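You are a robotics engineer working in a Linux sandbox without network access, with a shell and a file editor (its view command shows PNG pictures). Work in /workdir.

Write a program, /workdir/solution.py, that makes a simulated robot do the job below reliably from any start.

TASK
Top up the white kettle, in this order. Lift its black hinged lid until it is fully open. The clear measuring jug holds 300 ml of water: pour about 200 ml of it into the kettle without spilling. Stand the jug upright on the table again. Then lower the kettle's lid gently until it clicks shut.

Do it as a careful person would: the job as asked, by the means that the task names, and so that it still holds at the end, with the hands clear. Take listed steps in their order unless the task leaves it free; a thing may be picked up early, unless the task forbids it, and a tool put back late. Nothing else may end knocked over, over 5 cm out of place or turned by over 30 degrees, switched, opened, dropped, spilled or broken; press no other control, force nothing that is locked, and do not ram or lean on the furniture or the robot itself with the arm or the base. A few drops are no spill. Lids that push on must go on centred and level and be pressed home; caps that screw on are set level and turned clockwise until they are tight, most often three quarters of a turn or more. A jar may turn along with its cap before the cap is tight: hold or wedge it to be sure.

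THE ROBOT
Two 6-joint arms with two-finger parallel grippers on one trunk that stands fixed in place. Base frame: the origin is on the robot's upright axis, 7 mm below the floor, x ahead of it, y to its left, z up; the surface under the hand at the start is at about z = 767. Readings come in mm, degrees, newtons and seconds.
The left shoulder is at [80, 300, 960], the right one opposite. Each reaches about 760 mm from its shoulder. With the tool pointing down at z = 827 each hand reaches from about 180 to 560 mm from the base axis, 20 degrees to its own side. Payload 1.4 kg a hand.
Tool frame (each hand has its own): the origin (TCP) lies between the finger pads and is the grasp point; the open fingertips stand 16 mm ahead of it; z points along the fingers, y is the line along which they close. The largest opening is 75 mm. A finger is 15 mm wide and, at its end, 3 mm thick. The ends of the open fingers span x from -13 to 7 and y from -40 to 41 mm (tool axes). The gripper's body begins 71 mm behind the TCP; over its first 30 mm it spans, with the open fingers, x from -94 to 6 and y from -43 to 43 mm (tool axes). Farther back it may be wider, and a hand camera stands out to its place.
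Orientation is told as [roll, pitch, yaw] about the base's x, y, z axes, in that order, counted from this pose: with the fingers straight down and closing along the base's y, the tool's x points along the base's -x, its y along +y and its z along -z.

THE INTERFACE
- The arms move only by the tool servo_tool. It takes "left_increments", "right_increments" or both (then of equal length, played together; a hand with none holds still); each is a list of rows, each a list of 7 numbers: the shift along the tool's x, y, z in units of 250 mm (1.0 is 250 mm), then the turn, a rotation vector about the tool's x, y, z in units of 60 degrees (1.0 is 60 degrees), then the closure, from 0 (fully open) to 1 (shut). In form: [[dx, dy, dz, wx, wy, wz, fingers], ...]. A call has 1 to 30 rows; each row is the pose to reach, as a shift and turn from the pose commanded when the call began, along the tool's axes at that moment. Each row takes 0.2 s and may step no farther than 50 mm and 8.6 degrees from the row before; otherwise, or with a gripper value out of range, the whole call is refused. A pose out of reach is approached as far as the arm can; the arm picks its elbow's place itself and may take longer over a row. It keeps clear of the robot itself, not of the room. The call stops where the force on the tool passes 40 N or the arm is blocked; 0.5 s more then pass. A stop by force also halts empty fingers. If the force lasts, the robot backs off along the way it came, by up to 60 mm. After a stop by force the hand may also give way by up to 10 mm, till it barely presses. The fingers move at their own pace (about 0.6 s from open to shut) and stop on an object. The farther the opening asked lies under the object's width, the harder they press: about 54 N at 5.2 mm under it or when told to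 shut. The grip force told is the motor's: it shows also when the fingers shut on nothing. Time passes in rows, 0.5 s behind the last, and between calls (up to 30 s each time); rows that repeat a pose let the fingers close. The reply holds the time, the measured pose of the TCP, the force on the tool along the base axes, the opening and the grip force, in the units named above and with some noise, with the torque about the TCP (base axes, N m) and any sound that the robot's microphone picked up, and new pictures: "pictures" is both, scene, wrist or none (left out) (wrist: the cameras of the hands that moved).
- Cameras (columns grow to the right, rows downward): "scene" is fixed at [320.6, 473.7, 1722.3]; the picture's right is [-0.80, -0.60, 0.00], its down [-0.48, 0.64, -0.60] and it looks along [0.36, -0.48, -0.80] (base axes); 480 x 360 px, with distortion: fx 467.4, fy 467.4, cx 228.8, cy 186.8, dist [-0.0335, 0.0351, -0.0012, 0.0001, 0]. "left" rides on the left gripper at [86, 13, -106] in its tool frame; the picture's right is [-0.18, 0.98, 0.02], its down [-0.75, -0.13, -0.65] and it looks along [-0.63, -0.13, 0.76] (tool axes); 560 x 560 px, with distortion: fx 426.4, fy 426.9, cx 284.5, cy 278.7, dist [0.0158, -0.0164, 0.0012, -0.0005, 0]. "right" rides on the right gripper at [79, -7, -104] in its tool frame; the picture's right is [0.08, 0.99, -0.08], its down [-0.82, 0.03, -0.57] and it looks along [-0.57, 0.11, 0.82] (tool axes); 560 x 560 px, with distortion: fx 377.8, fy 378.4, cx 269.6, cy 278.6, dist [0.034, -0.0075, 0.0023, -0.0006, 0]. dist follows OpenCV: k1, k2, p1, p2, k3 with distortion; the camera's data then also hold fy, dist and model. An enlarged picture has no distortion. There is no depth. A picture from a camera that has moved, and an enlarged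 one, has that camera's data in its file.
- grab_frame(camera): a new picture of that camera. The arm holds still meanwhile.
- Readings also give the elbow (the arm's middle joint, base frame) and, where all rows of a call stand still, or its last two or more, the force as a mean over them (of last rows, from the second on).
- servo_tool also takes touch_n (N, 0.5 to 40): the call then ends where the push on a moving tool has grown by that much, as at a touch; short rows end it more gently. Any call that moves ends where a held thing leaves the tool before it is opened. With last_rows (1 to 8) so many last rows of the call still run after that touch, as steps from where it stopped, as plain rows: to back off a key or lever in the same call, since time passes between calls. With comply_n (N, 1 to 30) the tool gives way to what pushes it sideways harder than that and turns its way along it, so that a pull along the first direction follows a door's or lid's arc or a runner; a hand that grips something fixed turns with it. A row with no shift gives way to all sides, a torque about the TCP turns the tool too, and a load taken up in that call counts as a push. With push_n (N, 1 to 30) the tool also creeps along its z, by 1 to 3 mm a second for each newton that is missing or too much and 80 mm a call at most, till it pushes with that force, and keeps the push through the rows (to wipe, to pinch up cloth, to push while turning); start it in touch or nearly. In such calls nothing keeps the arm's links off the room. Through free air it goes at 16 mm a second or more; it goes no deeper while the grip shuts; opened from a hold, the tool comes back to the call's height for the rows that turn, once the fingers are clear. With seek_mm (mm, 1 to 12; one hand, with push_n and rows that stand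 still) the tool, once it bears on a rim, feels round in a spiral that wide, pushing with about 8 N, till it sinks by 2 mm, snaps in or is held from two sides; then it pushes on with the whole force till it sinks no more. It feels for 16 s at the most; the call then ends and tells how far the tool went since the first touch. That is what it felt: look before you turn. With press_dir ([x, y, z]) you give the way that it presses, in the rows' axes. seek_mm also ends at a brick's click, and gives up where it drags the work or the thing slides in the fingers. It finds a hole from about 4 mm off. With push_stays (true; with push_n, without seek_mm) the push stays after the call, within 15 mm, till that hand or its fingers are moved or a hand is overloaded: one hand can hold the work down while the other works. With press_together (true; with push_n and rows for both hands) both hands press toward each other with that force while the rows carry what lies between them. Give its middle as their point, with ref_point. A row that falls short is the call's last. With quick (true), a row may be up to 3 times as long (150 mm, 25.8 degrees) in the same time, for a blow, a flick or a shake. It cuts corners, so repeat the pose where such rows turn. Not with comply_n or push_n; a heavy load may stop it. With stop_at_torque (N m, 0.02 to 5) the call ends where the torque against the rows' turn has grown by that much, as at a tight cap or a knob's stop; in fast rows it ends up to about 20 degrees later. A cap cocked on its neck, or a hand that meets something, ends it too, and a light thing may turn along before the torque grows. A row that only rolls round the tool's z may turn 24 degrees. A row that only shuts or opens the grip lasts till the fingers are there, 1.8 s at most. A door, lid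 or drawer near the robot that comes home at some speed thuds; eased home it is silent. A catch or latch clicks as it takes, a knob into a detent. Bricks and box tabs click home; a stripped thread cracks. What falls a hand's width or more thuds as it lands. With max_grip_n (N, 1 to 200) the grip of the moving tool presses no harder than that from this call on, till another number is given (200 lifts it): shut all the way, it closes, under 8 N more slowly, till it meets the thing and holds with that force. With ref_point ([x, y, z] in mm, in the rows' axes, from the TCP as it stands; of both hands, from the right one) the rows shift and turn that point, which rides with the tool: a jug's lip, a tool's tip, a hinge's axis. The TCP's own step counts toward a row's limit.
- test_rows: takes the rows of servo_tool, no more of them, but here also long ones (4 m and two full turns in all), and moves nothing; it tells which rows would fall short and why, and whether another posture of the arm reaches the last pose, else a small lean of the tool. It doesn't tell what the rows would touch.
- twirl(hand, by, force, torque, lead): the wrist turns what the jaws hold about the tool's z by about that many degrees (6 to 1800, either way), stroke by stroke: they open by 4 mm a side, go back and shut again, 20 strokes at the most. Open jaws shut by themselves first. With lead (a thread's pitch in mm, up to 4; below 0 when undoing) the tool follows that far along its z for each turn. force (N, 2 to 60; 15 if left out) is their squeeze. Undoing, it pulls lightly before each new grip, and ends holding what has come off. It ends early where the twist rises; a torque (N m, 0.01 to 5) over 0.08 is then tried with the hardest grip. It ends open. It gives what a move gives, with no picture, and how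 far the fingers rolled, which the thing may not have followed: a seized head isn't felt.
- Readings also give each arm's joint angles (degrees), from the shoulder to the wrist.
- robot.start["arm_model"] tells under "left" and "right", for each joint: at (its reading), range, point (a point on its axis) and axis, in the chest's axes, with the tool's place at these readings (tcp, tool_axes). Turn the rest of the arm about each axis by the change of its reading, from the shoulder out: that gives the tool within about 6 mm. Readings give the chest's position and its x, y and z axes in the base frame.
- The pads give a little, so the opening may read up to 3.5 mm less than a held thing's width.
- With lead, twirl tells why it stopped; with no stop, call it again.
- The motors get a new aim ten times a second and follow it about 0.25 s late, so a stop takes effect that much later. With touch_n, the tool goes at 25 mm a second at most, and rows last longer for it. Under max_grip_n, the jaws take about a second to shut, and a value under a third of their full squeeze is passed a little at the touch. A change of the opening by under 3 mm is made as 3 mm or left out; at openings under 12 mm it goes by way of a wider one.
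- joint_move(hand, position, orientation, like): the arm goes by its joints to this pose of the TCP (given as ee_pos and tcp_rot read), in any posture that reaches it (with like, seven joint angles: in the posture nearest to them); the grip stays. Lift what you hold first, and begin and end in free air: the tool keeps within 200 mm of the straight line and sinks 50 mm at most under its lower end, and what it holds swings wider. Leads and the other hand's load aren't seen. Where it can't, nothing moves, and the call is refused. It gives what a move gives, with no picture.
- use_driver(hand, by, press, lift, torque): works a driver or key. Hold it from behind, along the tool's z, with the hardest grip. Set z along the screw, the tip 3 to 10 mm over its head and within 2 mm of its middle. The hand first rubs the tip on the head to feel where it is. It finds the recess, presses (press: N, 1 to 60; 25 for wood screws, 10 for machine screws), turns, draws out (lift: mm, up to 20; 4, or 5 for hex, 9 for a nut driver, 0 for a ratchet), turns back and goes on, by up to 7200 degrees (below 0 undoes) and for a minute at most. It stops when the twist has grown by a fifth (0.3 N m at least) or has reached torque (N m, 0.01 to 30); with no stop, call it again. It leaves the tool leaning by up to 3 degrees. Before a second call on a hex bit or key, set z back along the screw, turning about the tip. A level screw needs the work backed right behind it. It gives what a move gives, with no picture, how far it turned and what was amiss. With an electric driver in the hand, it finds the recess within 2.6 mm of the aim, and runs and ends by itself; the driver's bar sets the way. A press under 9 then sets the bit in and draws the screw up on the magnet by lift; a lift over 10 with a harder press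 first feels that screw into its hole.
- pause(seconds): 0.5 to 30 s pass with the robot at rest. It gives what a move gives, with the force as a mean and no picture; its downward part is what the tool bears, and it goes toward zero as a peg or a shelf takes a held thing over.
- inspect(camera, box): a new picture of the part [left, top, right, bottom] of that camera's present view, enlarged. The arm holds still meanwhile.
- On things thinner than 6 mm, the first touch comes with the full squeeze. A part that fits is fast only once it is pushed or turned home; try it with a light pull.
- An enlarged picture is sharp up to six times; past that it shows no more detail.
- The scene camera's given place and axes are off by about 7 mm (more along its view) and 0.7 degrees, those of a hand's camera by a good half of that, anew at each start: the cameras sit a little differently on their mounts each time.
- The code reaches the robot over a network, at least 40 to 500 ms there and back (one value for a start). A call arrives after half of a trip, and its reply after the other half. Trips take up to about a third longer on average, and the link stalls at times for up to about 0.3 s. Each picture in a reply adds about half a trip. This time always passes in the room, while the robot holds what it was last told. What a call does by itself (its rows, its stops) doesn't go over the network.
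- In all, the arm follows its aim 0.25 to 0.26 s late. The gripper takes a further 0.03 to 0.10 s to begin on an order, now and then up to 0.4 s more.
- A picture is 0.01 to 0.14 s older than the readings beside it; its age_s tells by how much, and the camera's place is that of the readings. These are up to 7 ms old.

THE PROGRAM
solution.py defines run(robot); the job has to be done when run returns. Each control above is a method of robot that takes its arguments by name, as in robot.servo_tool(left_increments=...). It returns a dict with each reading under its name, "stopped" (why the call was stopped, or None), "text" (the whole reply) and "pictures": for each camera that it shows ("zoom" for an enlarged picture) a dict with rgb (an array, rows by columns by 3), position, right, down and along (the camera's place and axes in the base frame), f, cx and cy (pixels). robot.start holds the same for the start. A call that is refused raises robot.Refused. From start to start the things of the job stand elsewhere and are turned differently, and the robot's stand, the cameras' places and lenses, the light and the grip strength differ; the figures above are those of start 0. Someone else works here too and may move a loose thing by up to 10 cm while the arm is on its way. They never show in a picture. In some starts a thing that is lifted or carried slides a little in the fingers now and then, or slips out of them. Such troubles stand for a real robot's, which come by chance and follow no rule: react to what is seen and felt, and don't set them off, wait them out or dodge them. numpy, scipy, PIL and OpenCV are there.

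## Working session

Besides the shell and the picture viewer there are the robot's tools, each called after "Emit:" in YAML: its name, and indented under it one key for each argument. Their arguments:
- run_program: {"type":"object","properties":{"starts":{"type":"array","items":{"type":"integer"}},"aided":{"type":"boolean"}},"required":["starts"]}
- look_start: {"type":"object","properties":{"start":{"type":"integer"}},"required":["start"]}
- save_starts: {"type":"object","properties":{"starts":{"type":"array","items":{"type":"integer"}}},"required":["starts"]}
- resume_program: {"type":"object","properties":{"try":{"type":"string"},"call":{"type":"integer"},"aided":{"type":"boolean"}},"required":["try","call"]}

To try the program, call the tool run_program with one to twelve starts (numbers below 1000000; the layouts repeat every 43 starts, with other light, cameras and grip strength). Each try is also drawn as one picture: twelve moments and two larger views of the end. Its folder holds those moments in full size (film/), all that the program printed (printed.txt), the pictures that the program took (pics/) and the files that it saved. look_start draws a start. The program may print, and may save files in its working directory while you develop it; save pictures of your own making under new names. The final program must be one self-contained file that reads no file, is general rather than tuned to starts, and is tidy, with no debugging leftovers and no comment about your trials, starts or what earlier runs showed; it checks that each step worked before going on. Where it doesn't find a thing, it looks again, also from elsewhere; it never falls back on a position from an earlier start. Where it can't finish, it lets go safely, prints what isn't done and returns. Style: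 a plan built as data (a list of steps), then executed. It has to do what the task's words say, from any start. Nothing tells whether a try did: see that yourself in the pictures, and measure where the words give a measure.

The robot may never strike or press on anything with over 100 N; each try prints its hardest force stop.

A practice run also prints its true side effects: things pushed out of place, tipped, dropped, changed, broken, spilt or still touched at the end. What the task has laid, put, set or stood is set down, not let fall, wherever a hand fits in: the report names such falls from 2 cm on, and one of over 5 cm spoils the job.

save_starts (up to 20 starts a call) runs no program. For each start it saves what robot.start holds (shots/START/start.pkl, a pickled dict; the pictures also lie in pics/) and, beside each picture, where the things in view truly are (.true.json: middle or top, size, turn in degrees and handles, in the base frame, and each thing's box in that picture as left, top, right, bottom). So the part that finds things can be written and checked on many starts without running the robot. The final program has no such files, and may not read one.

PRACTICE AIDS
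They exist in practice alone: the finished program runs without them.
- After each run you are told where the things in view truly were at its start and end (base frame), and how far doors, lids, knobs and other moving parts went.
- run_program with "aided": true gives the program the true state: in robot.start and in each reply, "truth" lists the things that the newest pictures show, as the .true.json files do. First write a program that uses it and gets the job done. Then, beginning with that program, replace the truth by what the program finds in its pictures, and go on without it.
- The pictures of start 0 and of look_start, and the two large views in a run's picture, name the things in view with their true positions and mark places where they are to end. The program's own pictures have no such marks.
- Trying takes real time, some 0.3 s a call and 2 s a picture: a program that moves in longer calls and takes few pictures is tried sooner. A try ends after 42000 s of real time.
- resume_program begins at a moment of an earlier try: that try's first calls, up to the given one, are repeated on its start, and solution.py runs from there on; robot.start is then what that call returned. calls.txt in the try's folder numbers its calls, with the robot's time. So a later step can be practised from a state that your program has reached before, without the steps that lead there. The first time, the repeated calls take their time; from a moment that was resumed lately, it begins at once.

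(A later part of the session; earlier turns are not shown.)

```bash
cd /workdir/dev && cat src/70_arm.py src/80_job.py src/90_plan.py
```

```text
# ---------------------------------------------------------------- moving an arm

STIFFNESS = np.array([80, 80, 80, 10, 10, 10]) * 1000.  # N mm for each radian that a joint gives way
FRICTION = np.radians([0.22, 0.62, 0.58, 0.42, 0.42, 0.38])  # so far a moving joint trails its command
BRISK, STEADY, GENTLE = (34, 6), (16, 3.5), (6, 2)  # mm and degrees a row
NO_FORCE = np.zeros(3)


class Arm:
    """Brings the true tool where it is wanted, allowing for the joints' offsets, friction and softness."""

    def __init__(self, robot, belief, hand):
        self.robot, self.belief, self.hand = robot, belief, hand
        self.commanded = read_tool(robot.start, hand)
        self.aim = inverse(hand, self.commanded)[0]
        self.lead, self.trim = np.zeros(6), np.zeros(6)
        self.gap, self.sounds = FULL_GAP, ""

    @property
    def joints(self):
        return self.belief.true_joints(self.hand)

    @property
    def tool(self):
        return self.belief.frame(self.hand)

    def give(self, joints, force, point):
        """How far the joints give way when a point of the tool bears with a force."""
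        places = apply(forward(self.hand, joints[:, None] + 1e-4 * np.eye(7, 6, -1)), point)
        return ((places[:, 1:] - places[:, :1]) / 1e-4 * np.reshape(force, (-1, 1, 3))).sum(-1) / STIFFNESS

    def pass_through(self, joints, pace, gap=None, force=NO_FORCE, point=(0, 0, 0), wait=0.2):
        """Move through true joint angles with an eased start and end, then wait for some seconds."""
        joints, gap = np.reshape(joints, (-1, 6)), self.gap if gap is None else gap
        aims = joints - self.belief.offsets(self.hand) + self.trim + self.give(joints, force, point)
        aims = np.linspace(np.vstack([self.aim, aims[:-1]]), aims, 8, axis=1).reshape(-1, 6)
        tools = forward(self.hand, aims)
        strides = norm(six_of(inv(tools[:-1]) @ tools[1:]).reshape(-1, 2, 3), axis=-1) / pace
        along = np.r_[0, np.cumsum(strides.max(1))]
        count = int(along[-1]) + 3
        speed = np.minimum(np.minimum(np.arange(count) + 1, count - np.arange(count)), 3)
        rows, gaps = [self.commanded], []
        for part in np.r_[np.cumsum(speed) / speed.sum(), np.ones(round(wait / 0.2))]:
            aim = np.array([np.interp(part * along[-1], along, one) for one in aims.T])
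            self.lead, self.aim = np.clip(self.lead + 4 * (aim - self.aim), -FRICTION, FRICTION), aim
            steps = between(rows[-1], forward(self.hand, aim + self.lead), 49, 8.4)
            rows.extend(steps)
            gaps.extend([self.gap + min(part, 1) * (gap - self.gap)] * len(steps))
        for call in np.array_split(np.arange(len(gaps)), -(-len(gaps) // 30)):
            self.send(np.array(rows)[call + 1], np.array(gaps)[call])

    def send(self, rows, gaps):
        steps = six_of(inv(self.commanded) @ rows) / [250, 250, 250, 60, 60, 60]
        closures = np.clip(1 - gaps / FULL_GAP, 0, 1)
        reply = self.robot.servo_tool(**{self.hand + "_increments": np.c_[steps, closures].tolist()})
        self.commanded, self.gap = rows[-1], gaps[-1]
        self.take_in(reply)
        if reply["stopped"] or any("out of reach" in key for key in reply):
            self.start_anew(reply)
            raise Setback(f"the {self.hand} arm stopped: {reply['stopped'] or 'out of reach'}")

    def take_in(self, reply):
        self.belief.moved(self.hand, read_tool(reply, self.hand))
        self.belief.gaps[self.hand] = reply[self.hand + "_finger_gap"]
        self.sounds += str(reply.get("heard", ""))

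    def start_anew(self, reply):
        """After a move that was cut short, agree with the robot on what is commanded."""
        self.commanded = read_tool(reply, self.hand)
        self.aim, self.lead, self.trim = inverse(self.hand, self.commanded)[0], np.zeros(6), np.zeros(6)
        if not reply["stopped"]:
            self.take_in(self.robot.joint_move(hand=self.hand, position=reply[self.hand + "_ee_pos"],
                                               orientation=reply[self.hand + "_tcp_rot"]))

    def follow(self, tools, pace=GENTLE, **how):
        joints, spare = inverse(self.hand, np.asarray(tools))
        if spare.min() < -1.5:
            raise Setback(f"the {self.hand} arm is at the end of its reach")
        self.pass_through(joints, pace, **how)

    def reach(self, tool, pace=GENTLE, spot=(0, 0, 0), lever=0.7, **how):
        """Move to a pose in free air, and trim away what a spot of the tool falls short by.

        A degree counts as so many mm as lever tells. The big joints stick and slip, so the wrist does the fine work.
        """
        self.follow(tool, pace, **how)
        for _ in range(3):
            tools = forward(self.hand, self.joints + np.radians(np.eye(7, 6, -1))) @ shift(*spot)
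            misses = six_of(inv(tool @ shift(*spot)) @ tools) * np.repeat([1, lever], 3)
            slopes = (misses[1:] - misses[0]).T
            if norm(misses[0, :3]) < 8:
                slopes[:, :3] = 0
            step = -np.linalg.solve(slopes.T @ slopes + np.diag([4, 4, 4, 1, 1, 1]), slopes.T @ misses[0])
            if norm(slopes @ step) < 2:
                break
            self.trim += np.radians(np.clip(0.8 * step, -3, 3))
            self.follow(tool, pace, **how)

    def rise(self, height, **how):
        """Go straight up, as far as the arm can."""
        tools = shift(z=np.linspace(0, height, 10)) @ self.tool
        joints, spare = inverse(self.hand, tools)
        self.pass_through(joints[np.minimum.accumulate(spare) >= min(spare[0], 0)], (10, 2), **how)

    def grip(self, gap):
        self.send(np.array([self.commanded] * 3), np.full(3, gap))

    def relax(self):
        """Stop pushing against whatever holds the tool."""
        self.trim = np.zeros(6)
        self.pass_through(self.joints, STEADY)
# ---------------------------------------------------------------- the steps

REST = {hand: np.radians([-10 * side, -40, 95, 75, 0, 70 * side]) for hand, side in SIDE.items()}
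EMPTY_JUG_N = 1.7


class Job:
    """The actions and checks that the plan is made of."""

    def __init__(self, robot):
        self.belief = Belief(robot.start)
        self.eyes = Eyes(robot, self.belief)
        self.arms = {hand: Arm(robot, self.belief, hand) for hand in SIDE}
        self.arm = self.arms["left"]  # the one at work
        self.twisted = 0
        self.water_at_first = None

    @property
    def room(self):
        return Room.of(self.belief)

    @property
    def resting_room(self):
        return self.room._replace(arms={hand: chain(hand, REST[hand]) for hand in SIDE})

    @property
    def kettle(self):
        return self.belief.frame("kettle")

    @property
    def water(self):
        return volume_at(self.belief["level"])

    @property
    def clicked(self):
        return any("click" in arm.sounds for arm in self.arms.values())

    @property
    def has_jug(self):
        return self.belief.holder and 0.8 < self.belief.gaps[self.arm.hand] < 16

    def bearing_jug(self, water=None):
        """The force and its point with which the hand carries the jug, if it does."""
        if not self.belief.holder:
            return {}
        weight = EMPTY_JUG_N + 0.0098 * np.asarray(self.water if water is None else water)
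        return {"force": weight[..., None] * UP, "point": apply(self.room.hold, (2, 0, 48))}

    # ---- getting about

    def travel(self, joints, gap=None):
        way = self.room.route(self.arm.hand, self.arm.joints, joints, max(self.arm.gap, gap or 0))
        self.arm.trim = np.zeros(6)
        self.arm.pass_through(way, STEADY if self.belief.holder else BRISK, gap, **self.bearing_jug())

    def travel_to(self, tool, gap=None):
        joints, spare = inverse(self.arm.hand, tool)
        if spare < 0:
            raise Setback(f"the {self.arm.hand} arm doesn't reach its goal")
        self.travel(joints, gap)

    def rest(self):
        if not self.hands_are_clear():
            self.travel(REST[self.arm.hand], FULL_GAP)

    def hands_are_clear(self):
        return all(norm(arm.joints - REST[hand]) < 0.2 for hand, arm in self.arms.items())

    def choose(self, ways, what):
        """Take the best of the ways that are open with both arms at rest, and put its arm to work."""
        way = best_way(ways(self.resting_room), what)
        self.work_with(way.hand or self.arm.hand)
        return way.choice

    def work_with(self, hand):
        if hand != self.arm.hand:
            self.rest()
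            self.arm = self.arms[hand]

    def raise_arms(self):
        for hand, arm in self.arms.items():
            raised = inverse(hand, shift(z=100) @ arm.tool)[0]
            arm.pass_through([raised, raised - np.radians([0, 25, 0, 0, 0, 0]), REST[hand]], BRISK)

    # ---- looking

    def face(self, middle, distance, joints):
        hand = self.arm.hand
        ways = viewing_ways(self.room, hand, self.belief.mounts[hand], middle, distance, joints)
        self.travel_to(*best_way(ways, "a place to look from").choice, FULL_GAP)

    def find(self, name):
        """Search with the scene camera, and then with the hands' cameras from several places."""
        if self.eyes.search(name, "scene"):
            return
        for hand, x, y in (("left", 600, 150), ("right", 600, -150), ("right", 480, -480), ("left", 720, 0)):
            self.work_with(hand)
            self.face((x, y, self.belief["table"] + 70), 560, REST[hand])
            if self.eyes.search(name, hand) or self.eyes.search(name, "scene"):
                return
        raise Setback(f"the {name} is nowhere to be seen")

    def find_things(self):
        self.find("kettle")
        self.find("jug")

    def things_are_found(self):
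        return max(self.belief.spread(name)[2] for name in ("kettle", "jug")) < 6

    def watch(self, name):
        """Make sure that a thing is still where it was, and measure it."""
        before, eyes, hand = self.belief.frame(name), self.eyes, self.arm.hand
        if not (eyes.from_afar("scene", name) | eyes.from_hand(hand, name) or eyes.from_afar(OTHER[hand], name)):
            raise Setback(f"the {name} doesn't show where it stood")
        if (abs(six_of(inv(before) @ self.belief.frame(name))) > [35, 35, 35, 15, 15, 15]).any():
            raise Setback(f"the {name} has moved")

    def look_at(self, name, joints):
        """Look at the whole of a thing, with the arm not far from some joint angles."""
        self.face(apply(self.belief.frame(name), LOOKS[name].middle), 2.3 * LOOKS[name].size, joints)
        self.watch(name)

    def learn_offsets(self, name, joints):
        """Look at a thing in unlike postures, as long as it's unsure how far the joints are off."""
        for sign in np.sign(joints[5]) * np.array([-1, 1]):
            if self.belief.spread(self.arm.hand + " offset").max() > 0.55:
                self.look_at(name, np.r_[joints[:4], 0, sign * 1.2])

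    def gauge(self, name, part, guesses):
        """Measure the lid's angle or the water's level afresh."""
        hand = self.arm.hand
        self.face(apply(self.belief.frame(name), LOOKS[name].middle), 2.3 * LOOKS[name].size, self.arm.joints)
        view = self.eyes.picture(hand)
        self.eyes.settle(name, hand, view, part, guesses, 3)
        if not self.eyes.track(name, hand, view):
            raise Setback(f"the {name} doesn't show where it stood")
        self.eyes.from_afar("scene", name)
        return self.belief[part]

    def approach(self, name, hover, gap):
        """Come to a pose in a thing's frame, and measure the thing from there."""
        joints = inverse(self.arm.hand, self.belief.frame(name) @ hover)[0]
        self.learn_offsets(name, joints)
        self.look_at(name, joints)
        self.travel_to(self.belief.frame(name) @ hover, gap)
        self.watch(name)

    # ---- the kettle

    def take_knob(self, heading, slope):
        grip = lid_pose(self.belief["lid"]) @ on_knob(heading, slope)
        self.approach("kettle", shift(z=35) @ grip, 55)
        self.arm.reach(self.kettle @ grip)
        self.arm.grip(0)
        if not 12 < self.belief.gaps[self.arm.hand] < 30:
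            raise Setback("the fingers missed the knob")
        return inv(self.kettle) @ self.arm.tool

    def leave_knob(self):
        self.arm.relax()
        self.arm.grip(55)
        self.arm.rise(40)

    def twist_kettle(self, heading, slope, twist):
        grip = self.take_knob(heading, slope)
        x, y, yaw = self.belief["kettle"]
        self.arm.follow(self.kettle @ about("z", np.linspace(0, twist + 3 * np.sign(twist), 12)) @ grip, (12, 3))
        self.belief.suppose("kettle", [x, y, yaw + twist], [10, 10, 8])
        self.twisted += twist
        self.leave_knob()
        self.look_at("kettle", self.arm.joints)
        self.twisted += self.belief["kettle"][2] - yaw - twist

    def turn_kettle(self):
        choice = self.choose(twisting_ways, "the kettle")
        if choice:
            self.twist_kettle(*choice)

    def turn_kettle_back(self):
        if not self.kettle_is_back():
            self.twist_kettle(*self.choose(lambda room: knob_ways(room, -self.twisted), "the knob"), -self.twisted)

    def lift_lid(self):
        """Lever the lid out of its catch with a fingertip in the spout, then raise it along its arc."""
        heading, side, last_slope = self.choose(fork_ways, "the lid")
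        self.approach("kettle", fork(heading, side, (-66, 0, 220), 45, FULL_GAP), FULL_GAP)
        tips = [(-51, 0, 202), (-48, 0, 192), (-46, 0, 180), (-34, 0, 180), (-34, 0, 180), (-34, 0, 183), (-34, 0, 186)]
        lever = self.kettle @ fork(heading, side, tips, [45, 45, 45, 45, 35, 25, 15], FULL_GAP)
        self.arm.reach(lever[0], spot=(1, -side * FULL_GAP / 2, 16))
        self.arm.follow(lever[1:])
        self.belief.doubt = self.belief.loosened({"kettle": [4, 4, 3]})
        self.arm.follow(self.kettle @ fork_on_lid(heading, side, last_slope, [8, 14, 22], FULL_GAP))
        arc = self.kettle @ fork_on_lid(heading, side, last_slope, np.linspace(22, 89, 12), np.linspace(FULL_GAP, 60, 12))
        if arc[0, 2, 3] - self.arm.tool[2, 3] > 24:
            self.arm.follow(lever[[-1, 3, 0]])
            raise Setback("the lid's catch didn't give")
        self.arm.follow(arc, (9, 3), gap=60)
        self.belief.suppose("lid", LID_OPEN, 2)
        self.arm.trim = np.zeros(6)
        back = np.array([(0, 0, 2), (-8, 0, 10), (-60, 0, 15)]) @ self.kettle[:3, :3].T
        self.arm.follow(pose(place=back) @ self.arm.tool, (10, 3))

    def lower_lid(self):
        """Draw the lid out of its upright rest, and let it down on a finger until it lies on its catch."""
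        heading, side, slope = self.choose(fork_ways, "the lid")
        hook, gaps = fork_over_lid(heading, side, slope)
        self.approach("kettle", shift(-25, 0, 24) @ hook[0], gaps[0])
        self.arm.reach(self.kettle @ shift(z=16) @ hook[0], spot=(1, side * gaps[0] / 2, 16))
        self.arm.follow(self.kettle @ shift(z=-4) @ hook[0])
        self.arm.follow(self.kettle @ shift(z=-4) @ hook, gap=gaps[-1])
        self.arm.follow(self.kettle @ fork_on_lid(heading, side, slope, [52, 44, 36], np.array([41, 50, 60])), gap=60)
        for arm in self.arms.values():
            arm.sounds = ""
        way_out = fork(heading, side, [(-30, 0, 194), (-38, 0, 191), (-50, 0, 196), (-66, 0, 220)], [22, 34, 40, 40], 60)
        self.arm.follow(self.kettle @ np.vstack([fork_on_lid(heading, side, slope, [28, 20, 12], 60), way_out]), (4, 2))
        self.belief.suppose("lid", 3, 2)
        self.belief.doubt = self.belief.loosened({"kettle": [3, 3, 2]})

    def press_lid(self):
        """Hold the knob and bear down on it, harder and harder, until the catch clicks."""
        self.take_knob(*self.choose(lambda room: knob_ways(room, 0), "the knob"))
        joints = inverse(self.arm.hand, shift(z=-3) @ self.arm.tool)[0]
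        self.arm.trim = np.zeros(6)
        for newtons in (10, 17, 23, 28):
            self.arm.pass_through(joints, (14, 3), force=-newtons * UP)
            if self.clicked:
                break
        self.belief.suppose("lid", 1, 2)
        self.arm.pass_through(joints, (14, 3))
        self.leave_knob()

    def lid_is_open(self):
        return self.gauge("kettle", "lid", LID_GUESSES) > LID_OPEN - 6

    def lid_is_down(self):
        return self.gauge("kettle", "lid", LID_GUESSES) < 12

    def lid_is_shut(self):
        return self.clicked and self.gauge("kettle", "lid", LID_GUESSES) < 6

    def kettle_is_back(self):
        return abs(self.twisted) < 15

    # ---- the jug

    def watch_held_jug(self):
        """Measure how the jug sits in the fingers."""
        if not self.has_jug:
            raise Setback("the jug isn't in the fingers")
        self.belief.doubt = self.belief.loosened({"hold": 0.5, self.arm.hand + " play": PLAY})
        seen = self.eyes.from_hand(self.arm.hand, "jug")
        if not (self.eyes.from_afar("scene", "jug", may_have_slid=not seen) or seen):
            raise Setback("the jug doesn't show in the hand")

    def lift_jug(self, grip):
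        self.approach("jug", shift(z=42) @ grip, PINCH_GAP)
        self.arm.reach(self.belief.frame("jug") @ grip)
        self.arm.grip(0)
        self.belief.took_jug(self.arm.hand)
        if not self.has_jug:
            raise Setback("the fingers missed the jug's wall")
        self.arm.trim = np.zeros(6)
        self.arm.follow(shift(z=[0, 42]) @ self.arm.tool, (10, 2), **self.bearing_jug())
        self.watch_held_jug()

    def put_jug(self, place):
        """Stand the jug at a place, let go once the table bears it, and draw the fingers out."""
        def tool(height):
            return shift(z=self.belief["table"] - place[2, 3] + height) @ place @ inv(self.room.hold)

        self.travel_to(tool(40))
        self.watch_held_jug()
        self.arm.reach(tool(16), lever=2, **self.bearing_jug())
        self.arm.follow(tool(-6), (4, 1), **self.bearing_jug())
        self.arm.follow(tool(-3), (8, 2))
        self.let_jug_go()

    def let_jug_go(self):
        self.arm.relax()
        self.arm.grip(PINCH_GAP)
        self.belief.left_jug()
        self.arm.rise(46)

    def bring_jug(self):
        """Stand the jug anew where it can't be taken for pouring as it stands."""
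        for _ in range(3):
            room = self.resting_room
            pours = serving_costs(room)
            as_it_stands = min(way.cost for way in serving_ways(room, pours))
            if as_it_stands < SHIFTING_COST + 0.5:
                return
            self.rest()
            ways = [Way(as_it_stands, None, None), *shifting_ways(room, pours, self.free_places())]
            choice = self.choose(lambda room: ways, "the jug")
            if not choice:
                return
            self.lift_jug(choice[0])
            self.put_jug(choice[1])
            self.look_at("jug", self.arm.joints)

    def free_places(self):
        jug = self.belief.stand("jug")[:3, 3]
        goals = np.array([*SHOULDER.values(), self.kettle[:3, 3], self.kettle[:3, 3] - (250, 0, 0)])
        places = (jug + np.multiply.outer([60, 120, 180, 240], unit((goals - jug) * (1, 1, 0)))).reshape(-1, 3)
        return np.vstack([jug, places[self.eyes.bare_table("scene", places)]])

    def take_jug(self):
        self.lift_jug(*self.choose(lambda room: serving_ways(room, serving_costs(room)), "the jug"))
        self.water_at_first = self.water_at_first or self.water

    def pour(self):
        """Tip the jug as far as leaves the right amount in it, and in one go, since a trickle runs down its wall."""
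        def tool(tilt):
            return self.kettle @ tipped(heading, tilt) @ inv(self.room.hold)

        hand = self.arm.hand
        costs, headings = pouring_costs(self.room, hand, inv(self.room.hold)[None])
        heading, = best_way([cheapest(hand, costs, headings)], "the kettle's mouth").choice
        dry, last = tilt_keeping(self.water) - 11, tilt_keeping(self.water_at_first - POURED_ML)
        self.travel_to(tool(35))
        self.watch_held_jug()
        self.watch("kettle")
        self.arm.follow(tool(np.linspace(35, dry, 5)), STEADY, **self.bearing_jug())
        self.eyes.from_hand(hand, "kettle")
        self.watch_held_jug()
        self.arm.reach(tool(dry), spot=apply(self.room.hold, LIP), lever=3, **self.bearing_jug())
        tilts = np.linspace(dry, last, 8)
        self.arm.follow(tool(tilts), (9, 2.5), wait=2, **self.bearing_jug(np.minimum(kept_at(tilts), self.water)))
        self.belief.suppose("level", level_of(min(kept_at(tilt_of(self.belief.frame("jug"))), self.water)), 3)
        self.arm.follow(tool(np.linspace(last, 35, 6)), (24, 5), **self.bearing_jug())

    def stand_jug(self):
        self.put_jug(*best_way(standing_ways(self.room, self.arm.hand, self.free_places()), "the table").choice)

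    def enough_is_poured(self):
        """See that the jug stands upright, and read from it how much has gone."""
        self.gauge("jug", "level", self.belief["level"] + np.array([0, -6, 6]))
        return self.water_at_first is not None and self.water_at_first - self.water > POURED_ML - 25

    # ---- after a setback

    def let_go(self):
        """Put down what is held, and draw the hand back."""
        if self.has_jug:
            self.stand_jug()
        else:
            if self.belief.holder:
                self.belief.left_jug()
            self.arm.relax()
            self.arm.grip(max(self.arm.gap, PINCH_GAP))
            self.arm.rise(45)
        self.rest()

    def recover(self):
        self.let_go()
        self.find_things()
# ---------------------------------------------------------------- the plan

Step = namedtuple("Step", "what actions check")
PLAN = [
    Step("raise the arms", [Job.raise_arms], Job.hands_are_clear),
    Step("find the kettle and the jug", [Job.find_things], Job.things_are_found),
    Step("lift the lid", [Job.turn_kettle, Job.lift_lid], Job.lid_is_open),
    Step("pour, and stand the jug", [Job.bring_jug, Job.take_jug, Job.pour, Job.stand_jug], Job.enough_is_poured),
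    Step("lower the lid", [Job.lower_lid], Job.lid_is_down),
    Step("click the lid shut", [Job.press_lid], Job.lid_is_shut),
    Step("leave the kettle turned as it was", [Job.turn_kettle_back], Job.kettle_is_back),
    Step("take the hands clear", [Job.rest], Job.hands_are_clear),
]
TRIES = 4


def carry_out(job, step, troubles):
    """Do a step until its check holds. Tells whether it does."""
    for attempt in range(TRIES):
        try:
            if attempt:
                job.recover()
                if step.check(job):
                    return True
            for action in step.actions:
                action(job)
            if step.check(job):
                return True
            print(f"{step.what}: the check doesn't hold yet")
        except troubles as trouble:
            print(f"{step.what}: {trouble}")
    return False


def run(robot):
    job, troubles = Job(robot), (Setback, robot.Refused)
    for number, step in enumerate(PLAN):
        if not carry_out(job, step, troubles):
            try:
                job.let_go()
            except troubles as trouble:
                print(f"let go: {trouble}")
            print("Not done:", "; ".join(step.what for step in PLAN[number:]))
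            return
    print(f"Done: poured {job.water_at_first - job.water:.0f} of {job.water_at_first:.0f} ml.")
```

```bash
cd /workdir/dev && cat src/50_belief.py src/55_eyes.py tail.py t5.py lg.sh
```

```text
# ---------------------------------------------------------------- what the pictures add up to

PLAY = np.array([0.15, 0.15, 0.15, 0.25, 0.25, 0.25])


def read_tool(reading, hand):
    rotation = Rotation.from_euler("xyz", reading[hand + "_tcp_rot"], degrees=True).as_matrix()
    return pose(rotation, reading[hand + "_ee_pos"]) @ about("y", 180)


class Belief:
    """Where the things are and how far the robot's own readings are off, kept by a Kalman filter.

    A joint's true angle is its reading, a lasting offset, and some play that changes as the arm moves.
    """

    def __init__(self, start):
        parts = {"table": [8], "kettle": [20, 20, 15], "lid": [1], "jug": [20, 20, 15], "level": [4],
                 "hold": [1] * 6, "scene camera": [4.5, 4.5, 11, 0.45, 0.45, 0.45]}
        self.mounts = {"scene": View(start["pictures"]["scene"]).frame}
        self.joints, self.gaps = {}, {}
        for hand in SIDE:
            parts |= {hand + " offset": [0.45, 0.55, 0.55, 2.6, 1.5, 2.6], hand + " play": PLAY,
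                      hand + " camera": [2.4, 2.4, 6, 0.3, 0.3, 0.3]}
            self.mounts[hand] = inv(read_tool(start, hand)) @ View(start["pictures"][hand]).frame
            self.joints[hand] = inverse(hand, read_tool(start, hand))[0]
            self.gaps[hand] = start[hand + "_finger_gap"]
        ends = np.cumsum([len(spread) for spread in parts.values()])
        self.index = {part: np.arange(end - len(parts[part]), end) for part, end in zip(parts, ends)}
        self.state, self.doubt = np.zeros(ends[-1]), np.diag(np.concatenate(list(parts.values())) ** 2)
        self.state[self.index["table"]] = TABLE_ABOUT
        self.state[self.index["level"]] = level_of(FILLED_ML)
        self.holder, self.hold = None, np.eye(4)

    def __getitem__(self, part):
        return self.state[self.index[part]].squeeze()

    def spread(self, part):
        return np.sqrt(self.doubt.diagonal()[self.index[part]]).squeeze()

    def suppose(self, part, value, spread):
        """Forget what was known of a part, and start from a guess."""
        index = self.index[part]
        self.doubt[index], self.doubt[:, index] = 0, 0
        self.state[index], self.doubt[index, index] = value, np.square(spread)

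    def loosened(self, spreads):
        doubt = self.doubt.copy()
        for part, spread in spreads.items():
            doubt[self.index[part], self.index[part]] += np.square(spread)
        return doubt

    def moved(self, hand, tool):
        """Take in a new reading of a tool's pose."""
        joints, play = inverse(hand, tool)[0], self.index[hand + " play"]
        kept = np.exp(-norm(joints - self.joints[hand]))
        self.state[play] *= kept
        self.doubt[play] *= kept
        self.doubt[:, play] *= kept
        self.doubt[play, play] += (1 - kept ** 2) * PLAY ** 2
        self.joints[hand] = joints

    def took_jug(self, hand):
        self.hold, self.holder = inv(self.frame(hand)) @ self.frame("jug"), hand
        self.suppose("hold", 0, [4, 4, 2, 2.5, 2.5, 5])

    def left_jug(self):
        jug, self.holder = self.frame("jug"), None
        self.suppose("jug", [*jug[:2, 3], bearing(jug[:3, 0])], [5, 5, 4])

    def offsets(self, hand, state=None):
        state = self.state if state is None else state
        return np.radians(state[..., self.index[hand + " offset"]] + state[..., self.index[hand + " play"]])

    def true_joints(self, hand, state=None):
        return self.joints[hand] + self.offsets(hand, state)

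    def frame(self, name, state=None):
        """The true pose of a hand or a thing."""
        state = self.state if state is None else state
        if name in SIDE:
            return forward(name, self.true_joints(name, state))
        if name == "jug" and self.holder:
            return self.frame(self.holder, state) @ self.hold @ nudge(state[..., self.index["hold"]])
        return self.stand(name, state)

    def stand(self, name, state=None):
        """The pose in which a thing stands, or last stood, on the table."""
        state = self.state if state is None else state
        x, y, yaw = np.moveaxis(state[..., self.index[name]], -1, 0)
        return shift(x, y, state[..., self.index["table"][0]]) @ about("z", yaw)

    def camera(self, camera, state=None):
        state = self.state if state is None else state
        mount = self.mounts[camera] @ nudge(state[..., self.index[camera + " camera"]])
        return self.frame(camera, state) @ mount if camera in SIDE else mount

    def expect(self, name, camera):
        """A thing's pose in a camera's frame, the value that shapes its outline, and how both follow the state."""
        states = self.state + 0.01 * np.eye(len(self.state) + 1, len(self.state), -1)
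        frames = inv(self.camera(camera, states)) @ self.frame(name, states)
        if name in SIDE:
            values = np.full(len(states), self.gaps[name])
        else:
            values = states[:, self.index["lid" if name == "kettle" else "level"][0]]
        return frames[0], values[0], np.c_[six_of(inv(frames[0]) @ frames[1:]), values[1:] - values[0]].T / 0.01

    def learn(self, name, camera, fit):
        """Take in the fit of an outline that was begun from what is expected now."""
        before = self.state
        first_frame, first_value, _ = self.expect(name, camera)
        for _ in range(3):
            frame, value, slopes = self.expect(name, camera)
            spread = slopes @ self.doubt @ slopes.T + FIT_NOISE
            gain = self.doubt @ slopes.T @ inv(spread)
            explained = np.r_[six_of(inv(first_frame) @ frame), value - first_value]
            self.state = before + gain @ (fit.change - explained + slopes @ (self.state - before))
        self.doubt = self.doubt + gain @ (inv(inv(spread) + fit.certainty) - spread) @ gain.T
        self.doubt = (self.doubt + self.doubt.T) / 2
# ---------------------------------------------------------------- looking

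# faint: the weakest edge that counts; match and score: the least of a true fit; middle and size: a ball round it.
Looks = namedtuple("Looks", "outline body faint match score middle size")
LOOKS = {"kettle": Looks(kettle_outline, kettle_body, 0.03, 0.23, 27, (20, 0, 135), 165),
         "jug": Looks(jug_outline, jug_body, 0.012, 0.23, 22, (10, 0, 75), 115),
         "held jug": Looks(glass_outline, None, 0.012, 0.17, 15, (10, 0, 75), 125),
         "fingers": Looks(finger_outline, None, 0.03, 0.55, 15, None, None)}
LID_GUESSES = (2, LID_OPEN)


class Eyes:
    """Takes pictures and feeds what they show into the belief."""

    def __init__(self, robot, belief):
        self.robot, self.belief = robot, belief
        self.whole = {camera: View(robot.start["pictures"][camera]) for camera in belief.mounts}
        for hand in SIDE:
            self.track(hand, hand, self.whole[hand])

    def looks_of(self, name):
        return LOOKS["fingers" if name in SIDE else "held jug" if name == "jug" and self.belief.holder else name]

    def picture(self, camera, box=None):
        reply = self.robot.inspect(camera=camera, box=box) if box else self.robot.grab_frame(camera=camera)
        view = View(reply["pictures"]["zoom" if box else camera])
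        if camera in SIDE:
            self.belief.moved(camera, view.frame @ inv(self.belief.mounts[camera]))
        return view

    def close_up(self, camera, name, frame):
        """An enlarged picture of a thing at a pose in the camera's frame."""
        whole, looks = self.whole[camera], self.looks_of(name)
        middle = apply(frame, looks.middle)
        half = whole.size * np.clip(looks.size * whole.focal[1] / middle[2] / whole.size[1], 0.1, 0.5)
        centre = np.clip(whole.pixels(middle), half, whole.size - half)
        return self.picture(camera, np.r_[centre - half, centre + half].astype(int).tolist())

    def unhidden(self, camera, points):
        """Which points are hidden from a camera by neither an arm nor the kettle."""
        belief, eye, into_kettle = self.belief, self.belief.camera(camera)[:3, 3], inv(self.belief.frame("kettle"))
        hidden = behind_kettle(apply(into_kettle, points), apply(into_kettle, eye), belief["lid"])
        for hand in SIDE:
            hidden |= behind_balls(points, eye, *arm_balls(hand, belief.true_joints(hand), belief.gaps[hand]))
        return ~hidden

    def bare_table(self, camera, places):
        """Which places lie amid the same bare surface as the jug does."""
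        view, jug = self.picture(camera), self.belief.stand("jug")[:3, 3]
        points = (np.vstack([jug, places])[:, None] + polar(80, np.arange(0, 360, 10), 0)).reshape(-1, 3)
        pixels = view.pixels(apply(inv(self.belief.camera(camera)), points))
        seen = (view.holds(pixels) & self.unhidden(camera, points)).reshape(-1, 36)
        tones = cv2.remap(view.tones, pixels.reshape(-1, 36, 2).astype(np.float32), None, cv2.INTER_LINEAR)
        if not seen[0].any():
            return np.zeros(len(places), bool)
        unlike = abs(tones - np.median(tones[0, seen[0]], 0)).max(-1) > 0.45
        return ((seen.mean(1) > 0.6) & ((seen & unlike).sum(1) < 3))[1:]

    def fit(self, name, camera, view, doubt):
        looks = self.looks_of(name)
        frame, value, slopes = self.belief.expect(name, camera)
        points = apply(self.belief.camera(camera), placed(looks.outline, frame, value, np.zeros(7))[:, :2].mean(1))
        shown = np.s_[:] if name in SIDE else self.unhidden(camera, points)
        return fit_outline(view, looks.outline, frame, value, slopes @ doubt @ slopes.T + FIT_NOISE, shown, looks.faint)

    def track(self, name, camera, view, may_have_slid=True):
        """Fit a thing where it is expected, or as if it had shifted a little. Tells whether it showed."""
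        belief, doubts = self.belief, [self.belief.doubt]
        held = name == "jug" and belief.holder
        if held and may_have_slid:
            doubts.append(belief.loosened({"hold": [8, 8, 8, 6, 6, 6]}))
        elif not held and name not in SIDE:
            doubts.append(belief.loosened({name: [12, 12, 8]}))
        fits = [self.fit(name, camera, view, doubt) for doubt in doubts]
        best = int(fits[-1].score > 1.1 * fits[0].score + 10)
        if fits[best].match < self.looks_of(name).match or fits[best].score < self.looks_of(name).score:
            return False
        belief.doubt = doubts[best]
        belief.learn(name, camera, fits[best])
        return True

    def settle(self, name, camera, view, part, guesses, spread):
        """Suppose that one of some guesses at a part with which a thing fits best. Tells its score."""
        def score(guess):
            self.belief.suppose(part, guess, spread)
            return self.fit(name, camera, view, self.belief.doubt).score

        return score(max(guesses, key=score))

    def from_afar(self, camera, name, **how):
        """Look at a thing in an enlarged picture. Tells whether it showed."""
        return self.track(name, camera, self.close_up(camera, name, self.belief.expect(name, camera)[0]), **how)

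    def from_hand(self, hand, name):
        """Look at a thing with a hand's camera. Tells whether it showed."""
        view = self.picture(hand)
        if self.belief.gaps[hand] > FULL_GAP - 3:
            self.track(hand, hand, view)
        return self.track(name, hand, view)

    def likely_places(self, name, camera, view):
        """The places on the table where the picture is most like the thing's round body."""
        looks, eye = self.looks_of(name), self.belief.camera(camera)
        places = shift(*np.meshgrid(np.arange(150, 950, 6), np.arange(-800, 600, 6)), self.belief["table"])
        maps, score = view.edge_maps(looks.faint, 1.5), np.zeros(places.shape[:2])
        to_eye, value = eye[:3, 3] - places[..., :3, 3], self.belief.expect(name, camera)[1]
        distance = norm(to_eye[..., :2], axis=-1) // 100 * 100 + 50
        in_view = view.holds(view.pixels(apply(inv(eye) @ places, [(0, 0, 0), (0, 0, 150)]))).any(-1)
        for far in np.unique(distance[in_view]):
            here, body = in_view & (distance == far), looks.body(np.array([far, 0, to_eye[0, 0, 2]]), value)
            frames = inv(eye) @ places[here] @ about("z", bearing(to_eye[here]))
            score[here] = view.votes(maps, *(view.pixels(apply(frames, body[:, i])) for i in (0, 1))).sum(-1)
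        return [places[peak] for peak in peaks(score, 11, 4)]

    def likely_turns(self, name, camera, view, place):
        """The best guesses (x, y, yaw) for a thing that stands near a place."""
        looks, eye = self.looks_of(name), self.belief.camera(camera)
        maps, value = view.edge_maps(looks.faint, 2), self.belief.expect(name, camera)[1]
        places, yaws, score = place @ shift(*grid(*[np.arange(-15, 16, 2.5)] * 2)), np.arange(0, 360, 6), []
        for yaw in yaws:
            outline = looks.outline((inv(place @ about("z", yaw)) @ eye)[:3, 3], value)
            frames = inv(eye) @ places @ about("z", yaw)
            score.append(view.votes(maps, *(view.pixels(apply(frames, outline[:, i])) for i in (0, 1))).sum(-1))
        return [(*places[score[i].argmax(), :2, 3], yaws[i]) for i, _ in peaks(np.max(score, 1)[:, None], 7, 3)]

    def search(self, name, camera):
        """Look for a thing anywhere in a camera's view. Tells whether it was found."""
        belief, before = self.belief, (self.belief.state.copy(), self.belief.doubt.copy())
        for place in self.likely_places(name, camera, self.picture(camera)):
            view = self.close_up(camera, name, inv(belief.camera(camera)) @ place)
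            score = self.settle(name, camera, view, name, self.likely_turns(name, camera, view, place), [12, 12, 6])
            if name == "kettle":
                score = self.settle(name, camera, view, "lid", LID_GUESSES, 3)
            if score > 48 and self.track(name, camera, view):
                return True
        belief.state, belief.doubt = before
        return False


# ================= DEV
import pickle,time,traceback
np.set_printoptions(precision=1,suppress=True,linewidth=200)
_log=open('log.txt','w');_N=[0];TR={}
def log(*a): print(f'[{_N[0]}]',*a,file=_log,flush=True)
def tfr(n):
    t=TR[n];return shift(*t['centre'][:2],t['foot_top_z'][0])@about('z',t['yaw'])@shift(-31.5 if n=='kettle' else -15)
def tru():
    o=[]
    for n in('kettle','measuring jug'):
        if n in TR:o+=[n[0],tfr(n)[:3,3].round(),TR[n]['yaw'],TR[n]['tilt'] or '']
    return ' '.join(map(str,o+['lid',TR['kettle lid']['now']])) if 'kettle lid' in TR else ''
class Rec:
    def __init__(s,robot):
        s.r=robot;s.start=robot.start;s.Refused=robot.Refused;s.f=open('log.pkl','wb');pickle.dump(('start',{},robot.start),s.f);TR.update({t['name']:t for t in robot.start.get('truth',[])})
    def __getattr__(s,k):
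        def f(**kw):
            _N[0]+=1;r=getattr(s.r,k)(**kw);pickle.dump((k,kw,r),s.f);s.f.flush();TR.update({t['name']:t for t in r.get('truth',[])});s.last=r
            x={k:v for k,v in r.items() if k not in s.start and k not in('truth','pictures','text') and 'allow' not in k and 'mean' not in k and v}
            if x and k=='servo_tool':log('EXTRA',x)
            return r
        return f
def _wrap(cls,name,after):
    f=getattr(cls,name)
    def g(s,*a,**k):
        r=f(s,*a,**k);after(s,r,*a,**k);return r
    setattr(cls,name,g)
_F=[];_ff=open('fits.pkl','wb');_fg=open('frames.pkl','wb')
def _tr(s,r,name,camera,view,may_have_slid=True):
    B=s.belief;fs=_F[-1 if name in SIDE or not may_have_slid else -2:];fr,val,_=B.expect(name,camera);out=placed(s.looks_of(name).outline,fr,val,np.zeros(7))
    sh=np.s_[:] if name in SIDE else s.unhidden(camera,apply(B.camera(camera),out[:,:2].mean(1)));out=out[sh]
    pickle.dump((_N[0],name,camera,r,fr,val,sh,B.holder,fs[-1].score),_fg);_fg.flush()
    pickle.dump((_N[0],name,r,out,s.looks_of(name).faint),_ff);_ff.flush()
    if name in SIDE or fs[0].score==0:return
    log(' see',name,camera,'ok' if r else 'NO',*['%.2f/%.0f'%(f.match,f.score) for f in fs],fs[0].change,'->',*((B['hold'],'tilt %.1f'%tilt_of(B.frame('jug'))) if name=='jug' and B.holder else (B[name],'%.1f'%val)))
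_wrap(Eyes,'fit',lambda s,r,*a:_F.append(r));_wrap(Eyes,'track',_tr)
def _pt(s,r,joints,*a,**k):
    q=np.reshape(joints,(-1,6))[-1];T=forward(s.hand,q);l=s.robot.last
    log(s.hand[0],'t%.0f'%l['time_s'],T[:3,3].round(),'miss',s.tool[:3,3]-T[:3,3],np.degrees(s.joints-q),'gap',l[s.hand+'_finger_gap'],*(['TILT %.1f'%tilt_of(s.belief.frame('jug')),TR['measuring jug']['tilt']] if s.belief.holder and TR else ['lid',TR['kettle lid']['now']] if TR else []))
_wrap(Arm,'pass_through',_pt)
_bw=best_way
def best_way(ways,what):
    w=_bw(ways,what)
    if 'look' not in what:log('WAY',what,'%.1f'%w.cost,w.hand,[(c if np.ndim(c)==0 else [(int(AROUND[i]),int(LEAN[i]),int(FLIP[i])) for i in range(len(PINCHES)) if np.allclose(PINCHES[i],c)] or np.r_[c[:2,3],bearing(c[:3,0])].round()) for c in map(lambda c:c.item() if isinstance(c,np.generic) else c,w.choice or [])])
    return w
def _act(name):
    f=getattr(Job,name)
    def g(s,*a,**k):
        log('>>',name);t=time.process_time()
        try:return f(s,*a,**k)
        except Exception as e:log('!!',name,repr(e));raise
        finally:
            log('<<',name,'cpu%.0f'%(time.process_time()-t),tru(),'tab %.1f'%s.belief['table'])
            d={k:v for k,v in vars(s).items() if k not in('eyes','arms','arm','belief')}
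            pickle.dump((d,vars(s.belief),{h:{k:v for k,v in vars(a).items() if k not in('robot','belief')} for h,a in s.arms.items()},s.arm.hand,s.eyes.robot.start),open(f'state{_N[0]}.pkl','wb'))
    g.__name__=name;setattr(Job,name,g)
for _n in 'raise_arms find_things turn_kettle lift_lid bring_jug take_jug pour stand_jug lower_lid press_lid turn_kettle_back recover'.split():
    if hasattr(Job,_n):_act(_n)
if 'PLAN' in globals():PLAN[:]=[s._replace(actions=[getattr(Job,a.__name__) for a in s.actions]) for s in PLAN]
def restore(robot,path):
    d,b,arms,h,start=pickle.load(open('/workdir/runs/'+path+'.pkl','rb'));robot.start=start;job=Job(robot);vars(job).update(d);vars(job.belief).update(b)
    for k in arms:vars(job.arms[k]).update(arms[k])
    job.arm=job.arms[h];return job
_run=globals().get('run')
def run(robot):
    try:globals().get('trial',_run)(Rec(robot))
    except Exception:log(traceback.format_exc());print('CRASH')
from load import *
f=lambda x:'%.1f'%x if x<99 else '-';mn=lambda W:min(W,key=lambda w:w.cost)
for s in map(int,sys.argv[1:]) if sys.argv[1:] else range(43):
    t0=time.time();K,J=layout(s);R=Room(K,0,J,None,{h:chain(h,REST[h]) for h in SIDE});o=[]
    w=mn(twisting_ways(R))
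    if w.choice:o.append(f'twist {f(w.cost)} {w.choice[2]}');R=R._replace(kettle=K@about('z',w.choice[2]))
    w=mn(fork_ways(R));o.append(f'fork {f(w.cost)} {w.choice[0]} {w.choice[2]}');R=R._replace(lid=82)
    for i in range(3):
        P=serving_costs(R);w=mn(serving_ways(R,P))
        if w.cost<SHIFTING_COST+.5:break
        j=R.jug[:3,3];pl=np.array([j]+[j+d*unit((t-j)*[1,1,0]) for t in(SHOULDER['left'],SHOULDER['right'],K[:3,3],np.array([300,300,0])) for d in(60,120,180,240)])
        v=mn(shifting_ways(R,P,pl))
        if v.cost>=w.cost:break
        o.append(f'shift {f(v.cost)}{v.hand[0]} {norm(v.choice[1][:3,3]-j):.0f} {six_of(inv(R.jug)@v.choice[1])[5]:.0f}');R=R._replace(jug=v.choice[1])
    print(s,*o,f'serve {f(w.cost)}{w.hand[0]}','%.0fs'%(time.time()-t0))
# lg.sh RUN [from [to]] 
awk -v a=${2:-0} -v b=${3:-9999} '{if(match($0,/^\[[0-9]+\]/))n=substr($0,2,RLENGTH-2)+0} n>=a&&n<=b' /workdir/runs/$1/log.txt | grep -v ">> " | sed -E "s/\.0\b//g; s/([0-9])\.( |\])/\1\2/g; s/  */ /g; s/\[ /[/g; s/ \]/]/g; s/-0\b([^.])/0\1/g; s/\b0\././g; s/^\[([0-9]+)\]/\1/; s/ miss//; s/ see//; s/kettle /K /; s/ t[0-9]+ / /; s/ gap / g/" | cut -c1-${W:-190}
```

Emit:
run_program:
  starts: [5,4,11,2]
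  aided: true

```text
start 5: the program ran to its end; ended at 235 s after 113 calls; force stops 0; side effects: none; picture: runs/027_start5/film.png
truly, at the start (base frame, mm): kettle lid middle [497.0, 306.0, 952.0], turned to -0.0 degrees (shut 0.0, open 82.0); measuring jug middle [535.0, -26.0, 826.0], turned 167.0 degrees; kettle middle [490.0, 279.0, 851.0], turned -105.0 degrees; tea table top top [801.0, -481.0, 754.0], turned 4.0 degrees; kettle switch middle [390.0, 280.0, 775.0], turned to -0.0 degrees (shut 0.0, open 14.0); microfibre cloth middle [699.0, -449.0, 756.0], its own corners [[522.0, -292.0, 757.0], [543.0, -615.0, 758.0], [866.0, -600.0, 757.0], [845.0, -277.0, 756.0]], 100% lying open; kettle base middle [698.0, 301.0, 765.0], turned -123.0 degrees
truly, at the end (base frame, mm): kettle lid middle [493.0, 294.0, 952.0], turned to -0.0 degrees (shut 0.0, open 82.0); measuring jug middle [540.0, -30.0, 826.0], turned 172.0 degrees; kettle middle [487.0, 266.0, 851.0], turned -102.0 degrees; tea table top top [801.0, -481.0, 754.0], turned 4.0 degrees; kettle switch middle [388.0, 263.0, 775.0], turned to 0.0 degrees (shut 0.0, open 14.0)
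truly, parts that move: kettle lid turns from 0 (shut) to 82 (open) degrees: -0 at the start, -0 to 82 on the way, -0 at the end; kettle switch turns from 0 (shut) to 14 (open) degrees: -0 at the start, -0 to -0 on the way, 0 at the end; spray bottle trigger turns from 0 (shut) to 20 (open) degrees: -0 at the start, -0 to -0 on the way, -0 at the end
Done: poured 187 of 281 ml.

start 4: the program ran to its end; ended at 288 s after 132 calls; force stops 0; side effects: none; picture: runs/027_start4/film.png
truly, at the start (base frame, mm): kettle lid middle [481.0, 244.0, 959.0], turned to -0.0 degrees (shut 0.0, open 82.0); measuring jug middle [528.0, -30.0, 833.0], turned 149.0 degrees; kettle middle [484.0, 216.0, 859.0], turned -82.0 degrees; kettle switch middle [392.0, 179.0, 783.0], turned to -0.0 degrees (shut 0.0, open 14.0); microfibre cloth middle [697.0, -420.0, 764.0], its own corners [[517.0, -266.0, 764.0], [544.0, -589.0, 766.0], [867.0, -568.0, 764.0], [839.0, -245.0, 764.0]], 100% lying open
truly, at the end (base frame, mm): kettle lid middle [480.0, 243.0, 959.0], turned to -0.0 degrees (shut 0.0, open 82.0); measuring jug middle [545.0, -42.0, 833.0], turned 165.0 degrees; kettle middle [484.0, 216.0, 859.0], turned -82.0 degrees
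truly, parts that move: kettle lid turns from 0 (shut) to 82 (open) degrees: -0 at the start, -0 to 82 on the way, -0 at the end; kettle switch turns from 0 (shut) to 14 (open) degrees: -0 at the start, -0 to -0 on the way, 0 at the end; spray bottle trigger turns from 0 (shut) to 20 (open) degrees: -0 at the start, -0 to -0 on the way, -0 at the end
pour, and stand the jug: the jug doesn't show in the hand
Done: poured 201 of 283 ml.

start 11: the program ran to its end; ended at 39 s after 19 calls; force stops 0; side effects: none; picture: runs/027_start11/film.png
truly, at the start (base frame, mm): kettle lid middle [431.0, -111.0, 963.0], turned to -0.0 degrees (shut 0.0, open 82.0); measuring jug middle [281.0, -465.0, 837.0], turned 50.0 degrees; kettle middle [454.0, -96.0, 862.0], turned 35.0 degrees; kettle switch middle [529.0, -161.0, 786.0], turned to -0.0 degrees (shut 0.0, open 14.0); spray bottle middle [523.0, -560.0, 897.0], turned -142.0 degrees; spray bottle trigger middle [551.0, -538.0, 986.0], turned to -0.0 degrees (shut 0.0, open 20.0); kettle base middle [662.0, -180.0, 776.0], turned -105.0 degrees
truly, at the end (base frame, mm): kettle lid middle [431.0, -111.0, 963.0], turned to -0.0 degrees (shut 0.0, open 82.0); measuring jug middle [281.0, -465.0, 837.0], turned 50.0 degrees; kettle middle [454.0, -96.0, 862.0], turned 35.0 degrees; spray bottle trigger middle [551.0, -538.0, 986.0], turned to -0.0 degrees (shut 0.0, open 20.0)
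truly, parts that move: kettle lid turns from 0 (shut) to 82 (open) degrees: -0 at the start, -0 to -0 on the way, -0 at the end; kettle switch turns from 0 (shut) to 14 (open) degrees: -0 at the start, -0 to -0 on the way, -0 at the end; spray bottle trigger turns from 0 (shut) to 20 (open) degrees: -0 at the start, -0 to -0 on the way, -0 at the end
solution.py:224: RuntimeWarning: invalid value encountered in divide
  part = np.clip((points - start) @ way / (way @ way), 0, 1)
find the kettle and the jug: no arm reaches a place to look from
find the kettle and the jug: the left arm finds no free way
find the kettle and the jug: the left arm finds no free way
find the kettle and the jug: the left arm finds no free way
let go: the left arm finds no free way
Not done: find the kettle and the jug; lift the lid; pour, and stand the jug; lower the lid; click the lid shut; leave the kettle turned as it was; take the hands clear

start 2: the program ran to its end; ended at 288 s after 160 calls; force stops 0; side effects: none; picture: runs/027_start2/film.png
truly, at the start (base frame, mm): kettle lid middle [574.0, 27.0, 966.0], turned to -0.0 degrees (shut 0.0, open 82.0); measuring jug middle [515.0, -191.0, 839.0], turned 174.0 degrees; kettle middle [599.0, 15.0, 865.0], turned -23.0 degrees; tea table top top [744.0, -523.0, 767.0], turned -5.0 degrees; microfibre cloth middle [649.0, -476.0, 770.0], its own corners [[499.0, -292.0, 771.0], [468.0, -614.0, 772.0], [789.0, -651.0, 770.0], [820.0, -329.0, 770.0]], 100% lying open; kettle base middle [789.0, 279.0, 778.0], turned -118.0 degrees
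truly, at the end (base frame, mm): kettle lid middle [574.0, 27.0, 966.0], turned to -0.0 degrees (shut 0.0, open 82.0); measuring jug middle [515.0, -190.0, 839.0], turned 180.0 degrees; kettle middle [600.0, 15.0, 865.0], turned -23.0 degrees; tea table top top [744.0, -523.0, 767.0], turned -5.0 degrees
truly, parts that move: kettle lid turns from 0 (shut) to 82 (open) degrees: -0 at the start, -0 to 82 on the way, -0 at the end; spray bottle trigger turns from 0 (shut) to 20 (open) degrees: -0 at the start, -0 to -0 on the way, -0 at the end; kettle switch turns from 0 (shut) to 14 (open) degrees: -0 at the start, -0 to -0 on the way, 0 at the end
pour, and stand the jug: the check doesn't hold yet
Done: poured 218 of 280 ml.
```

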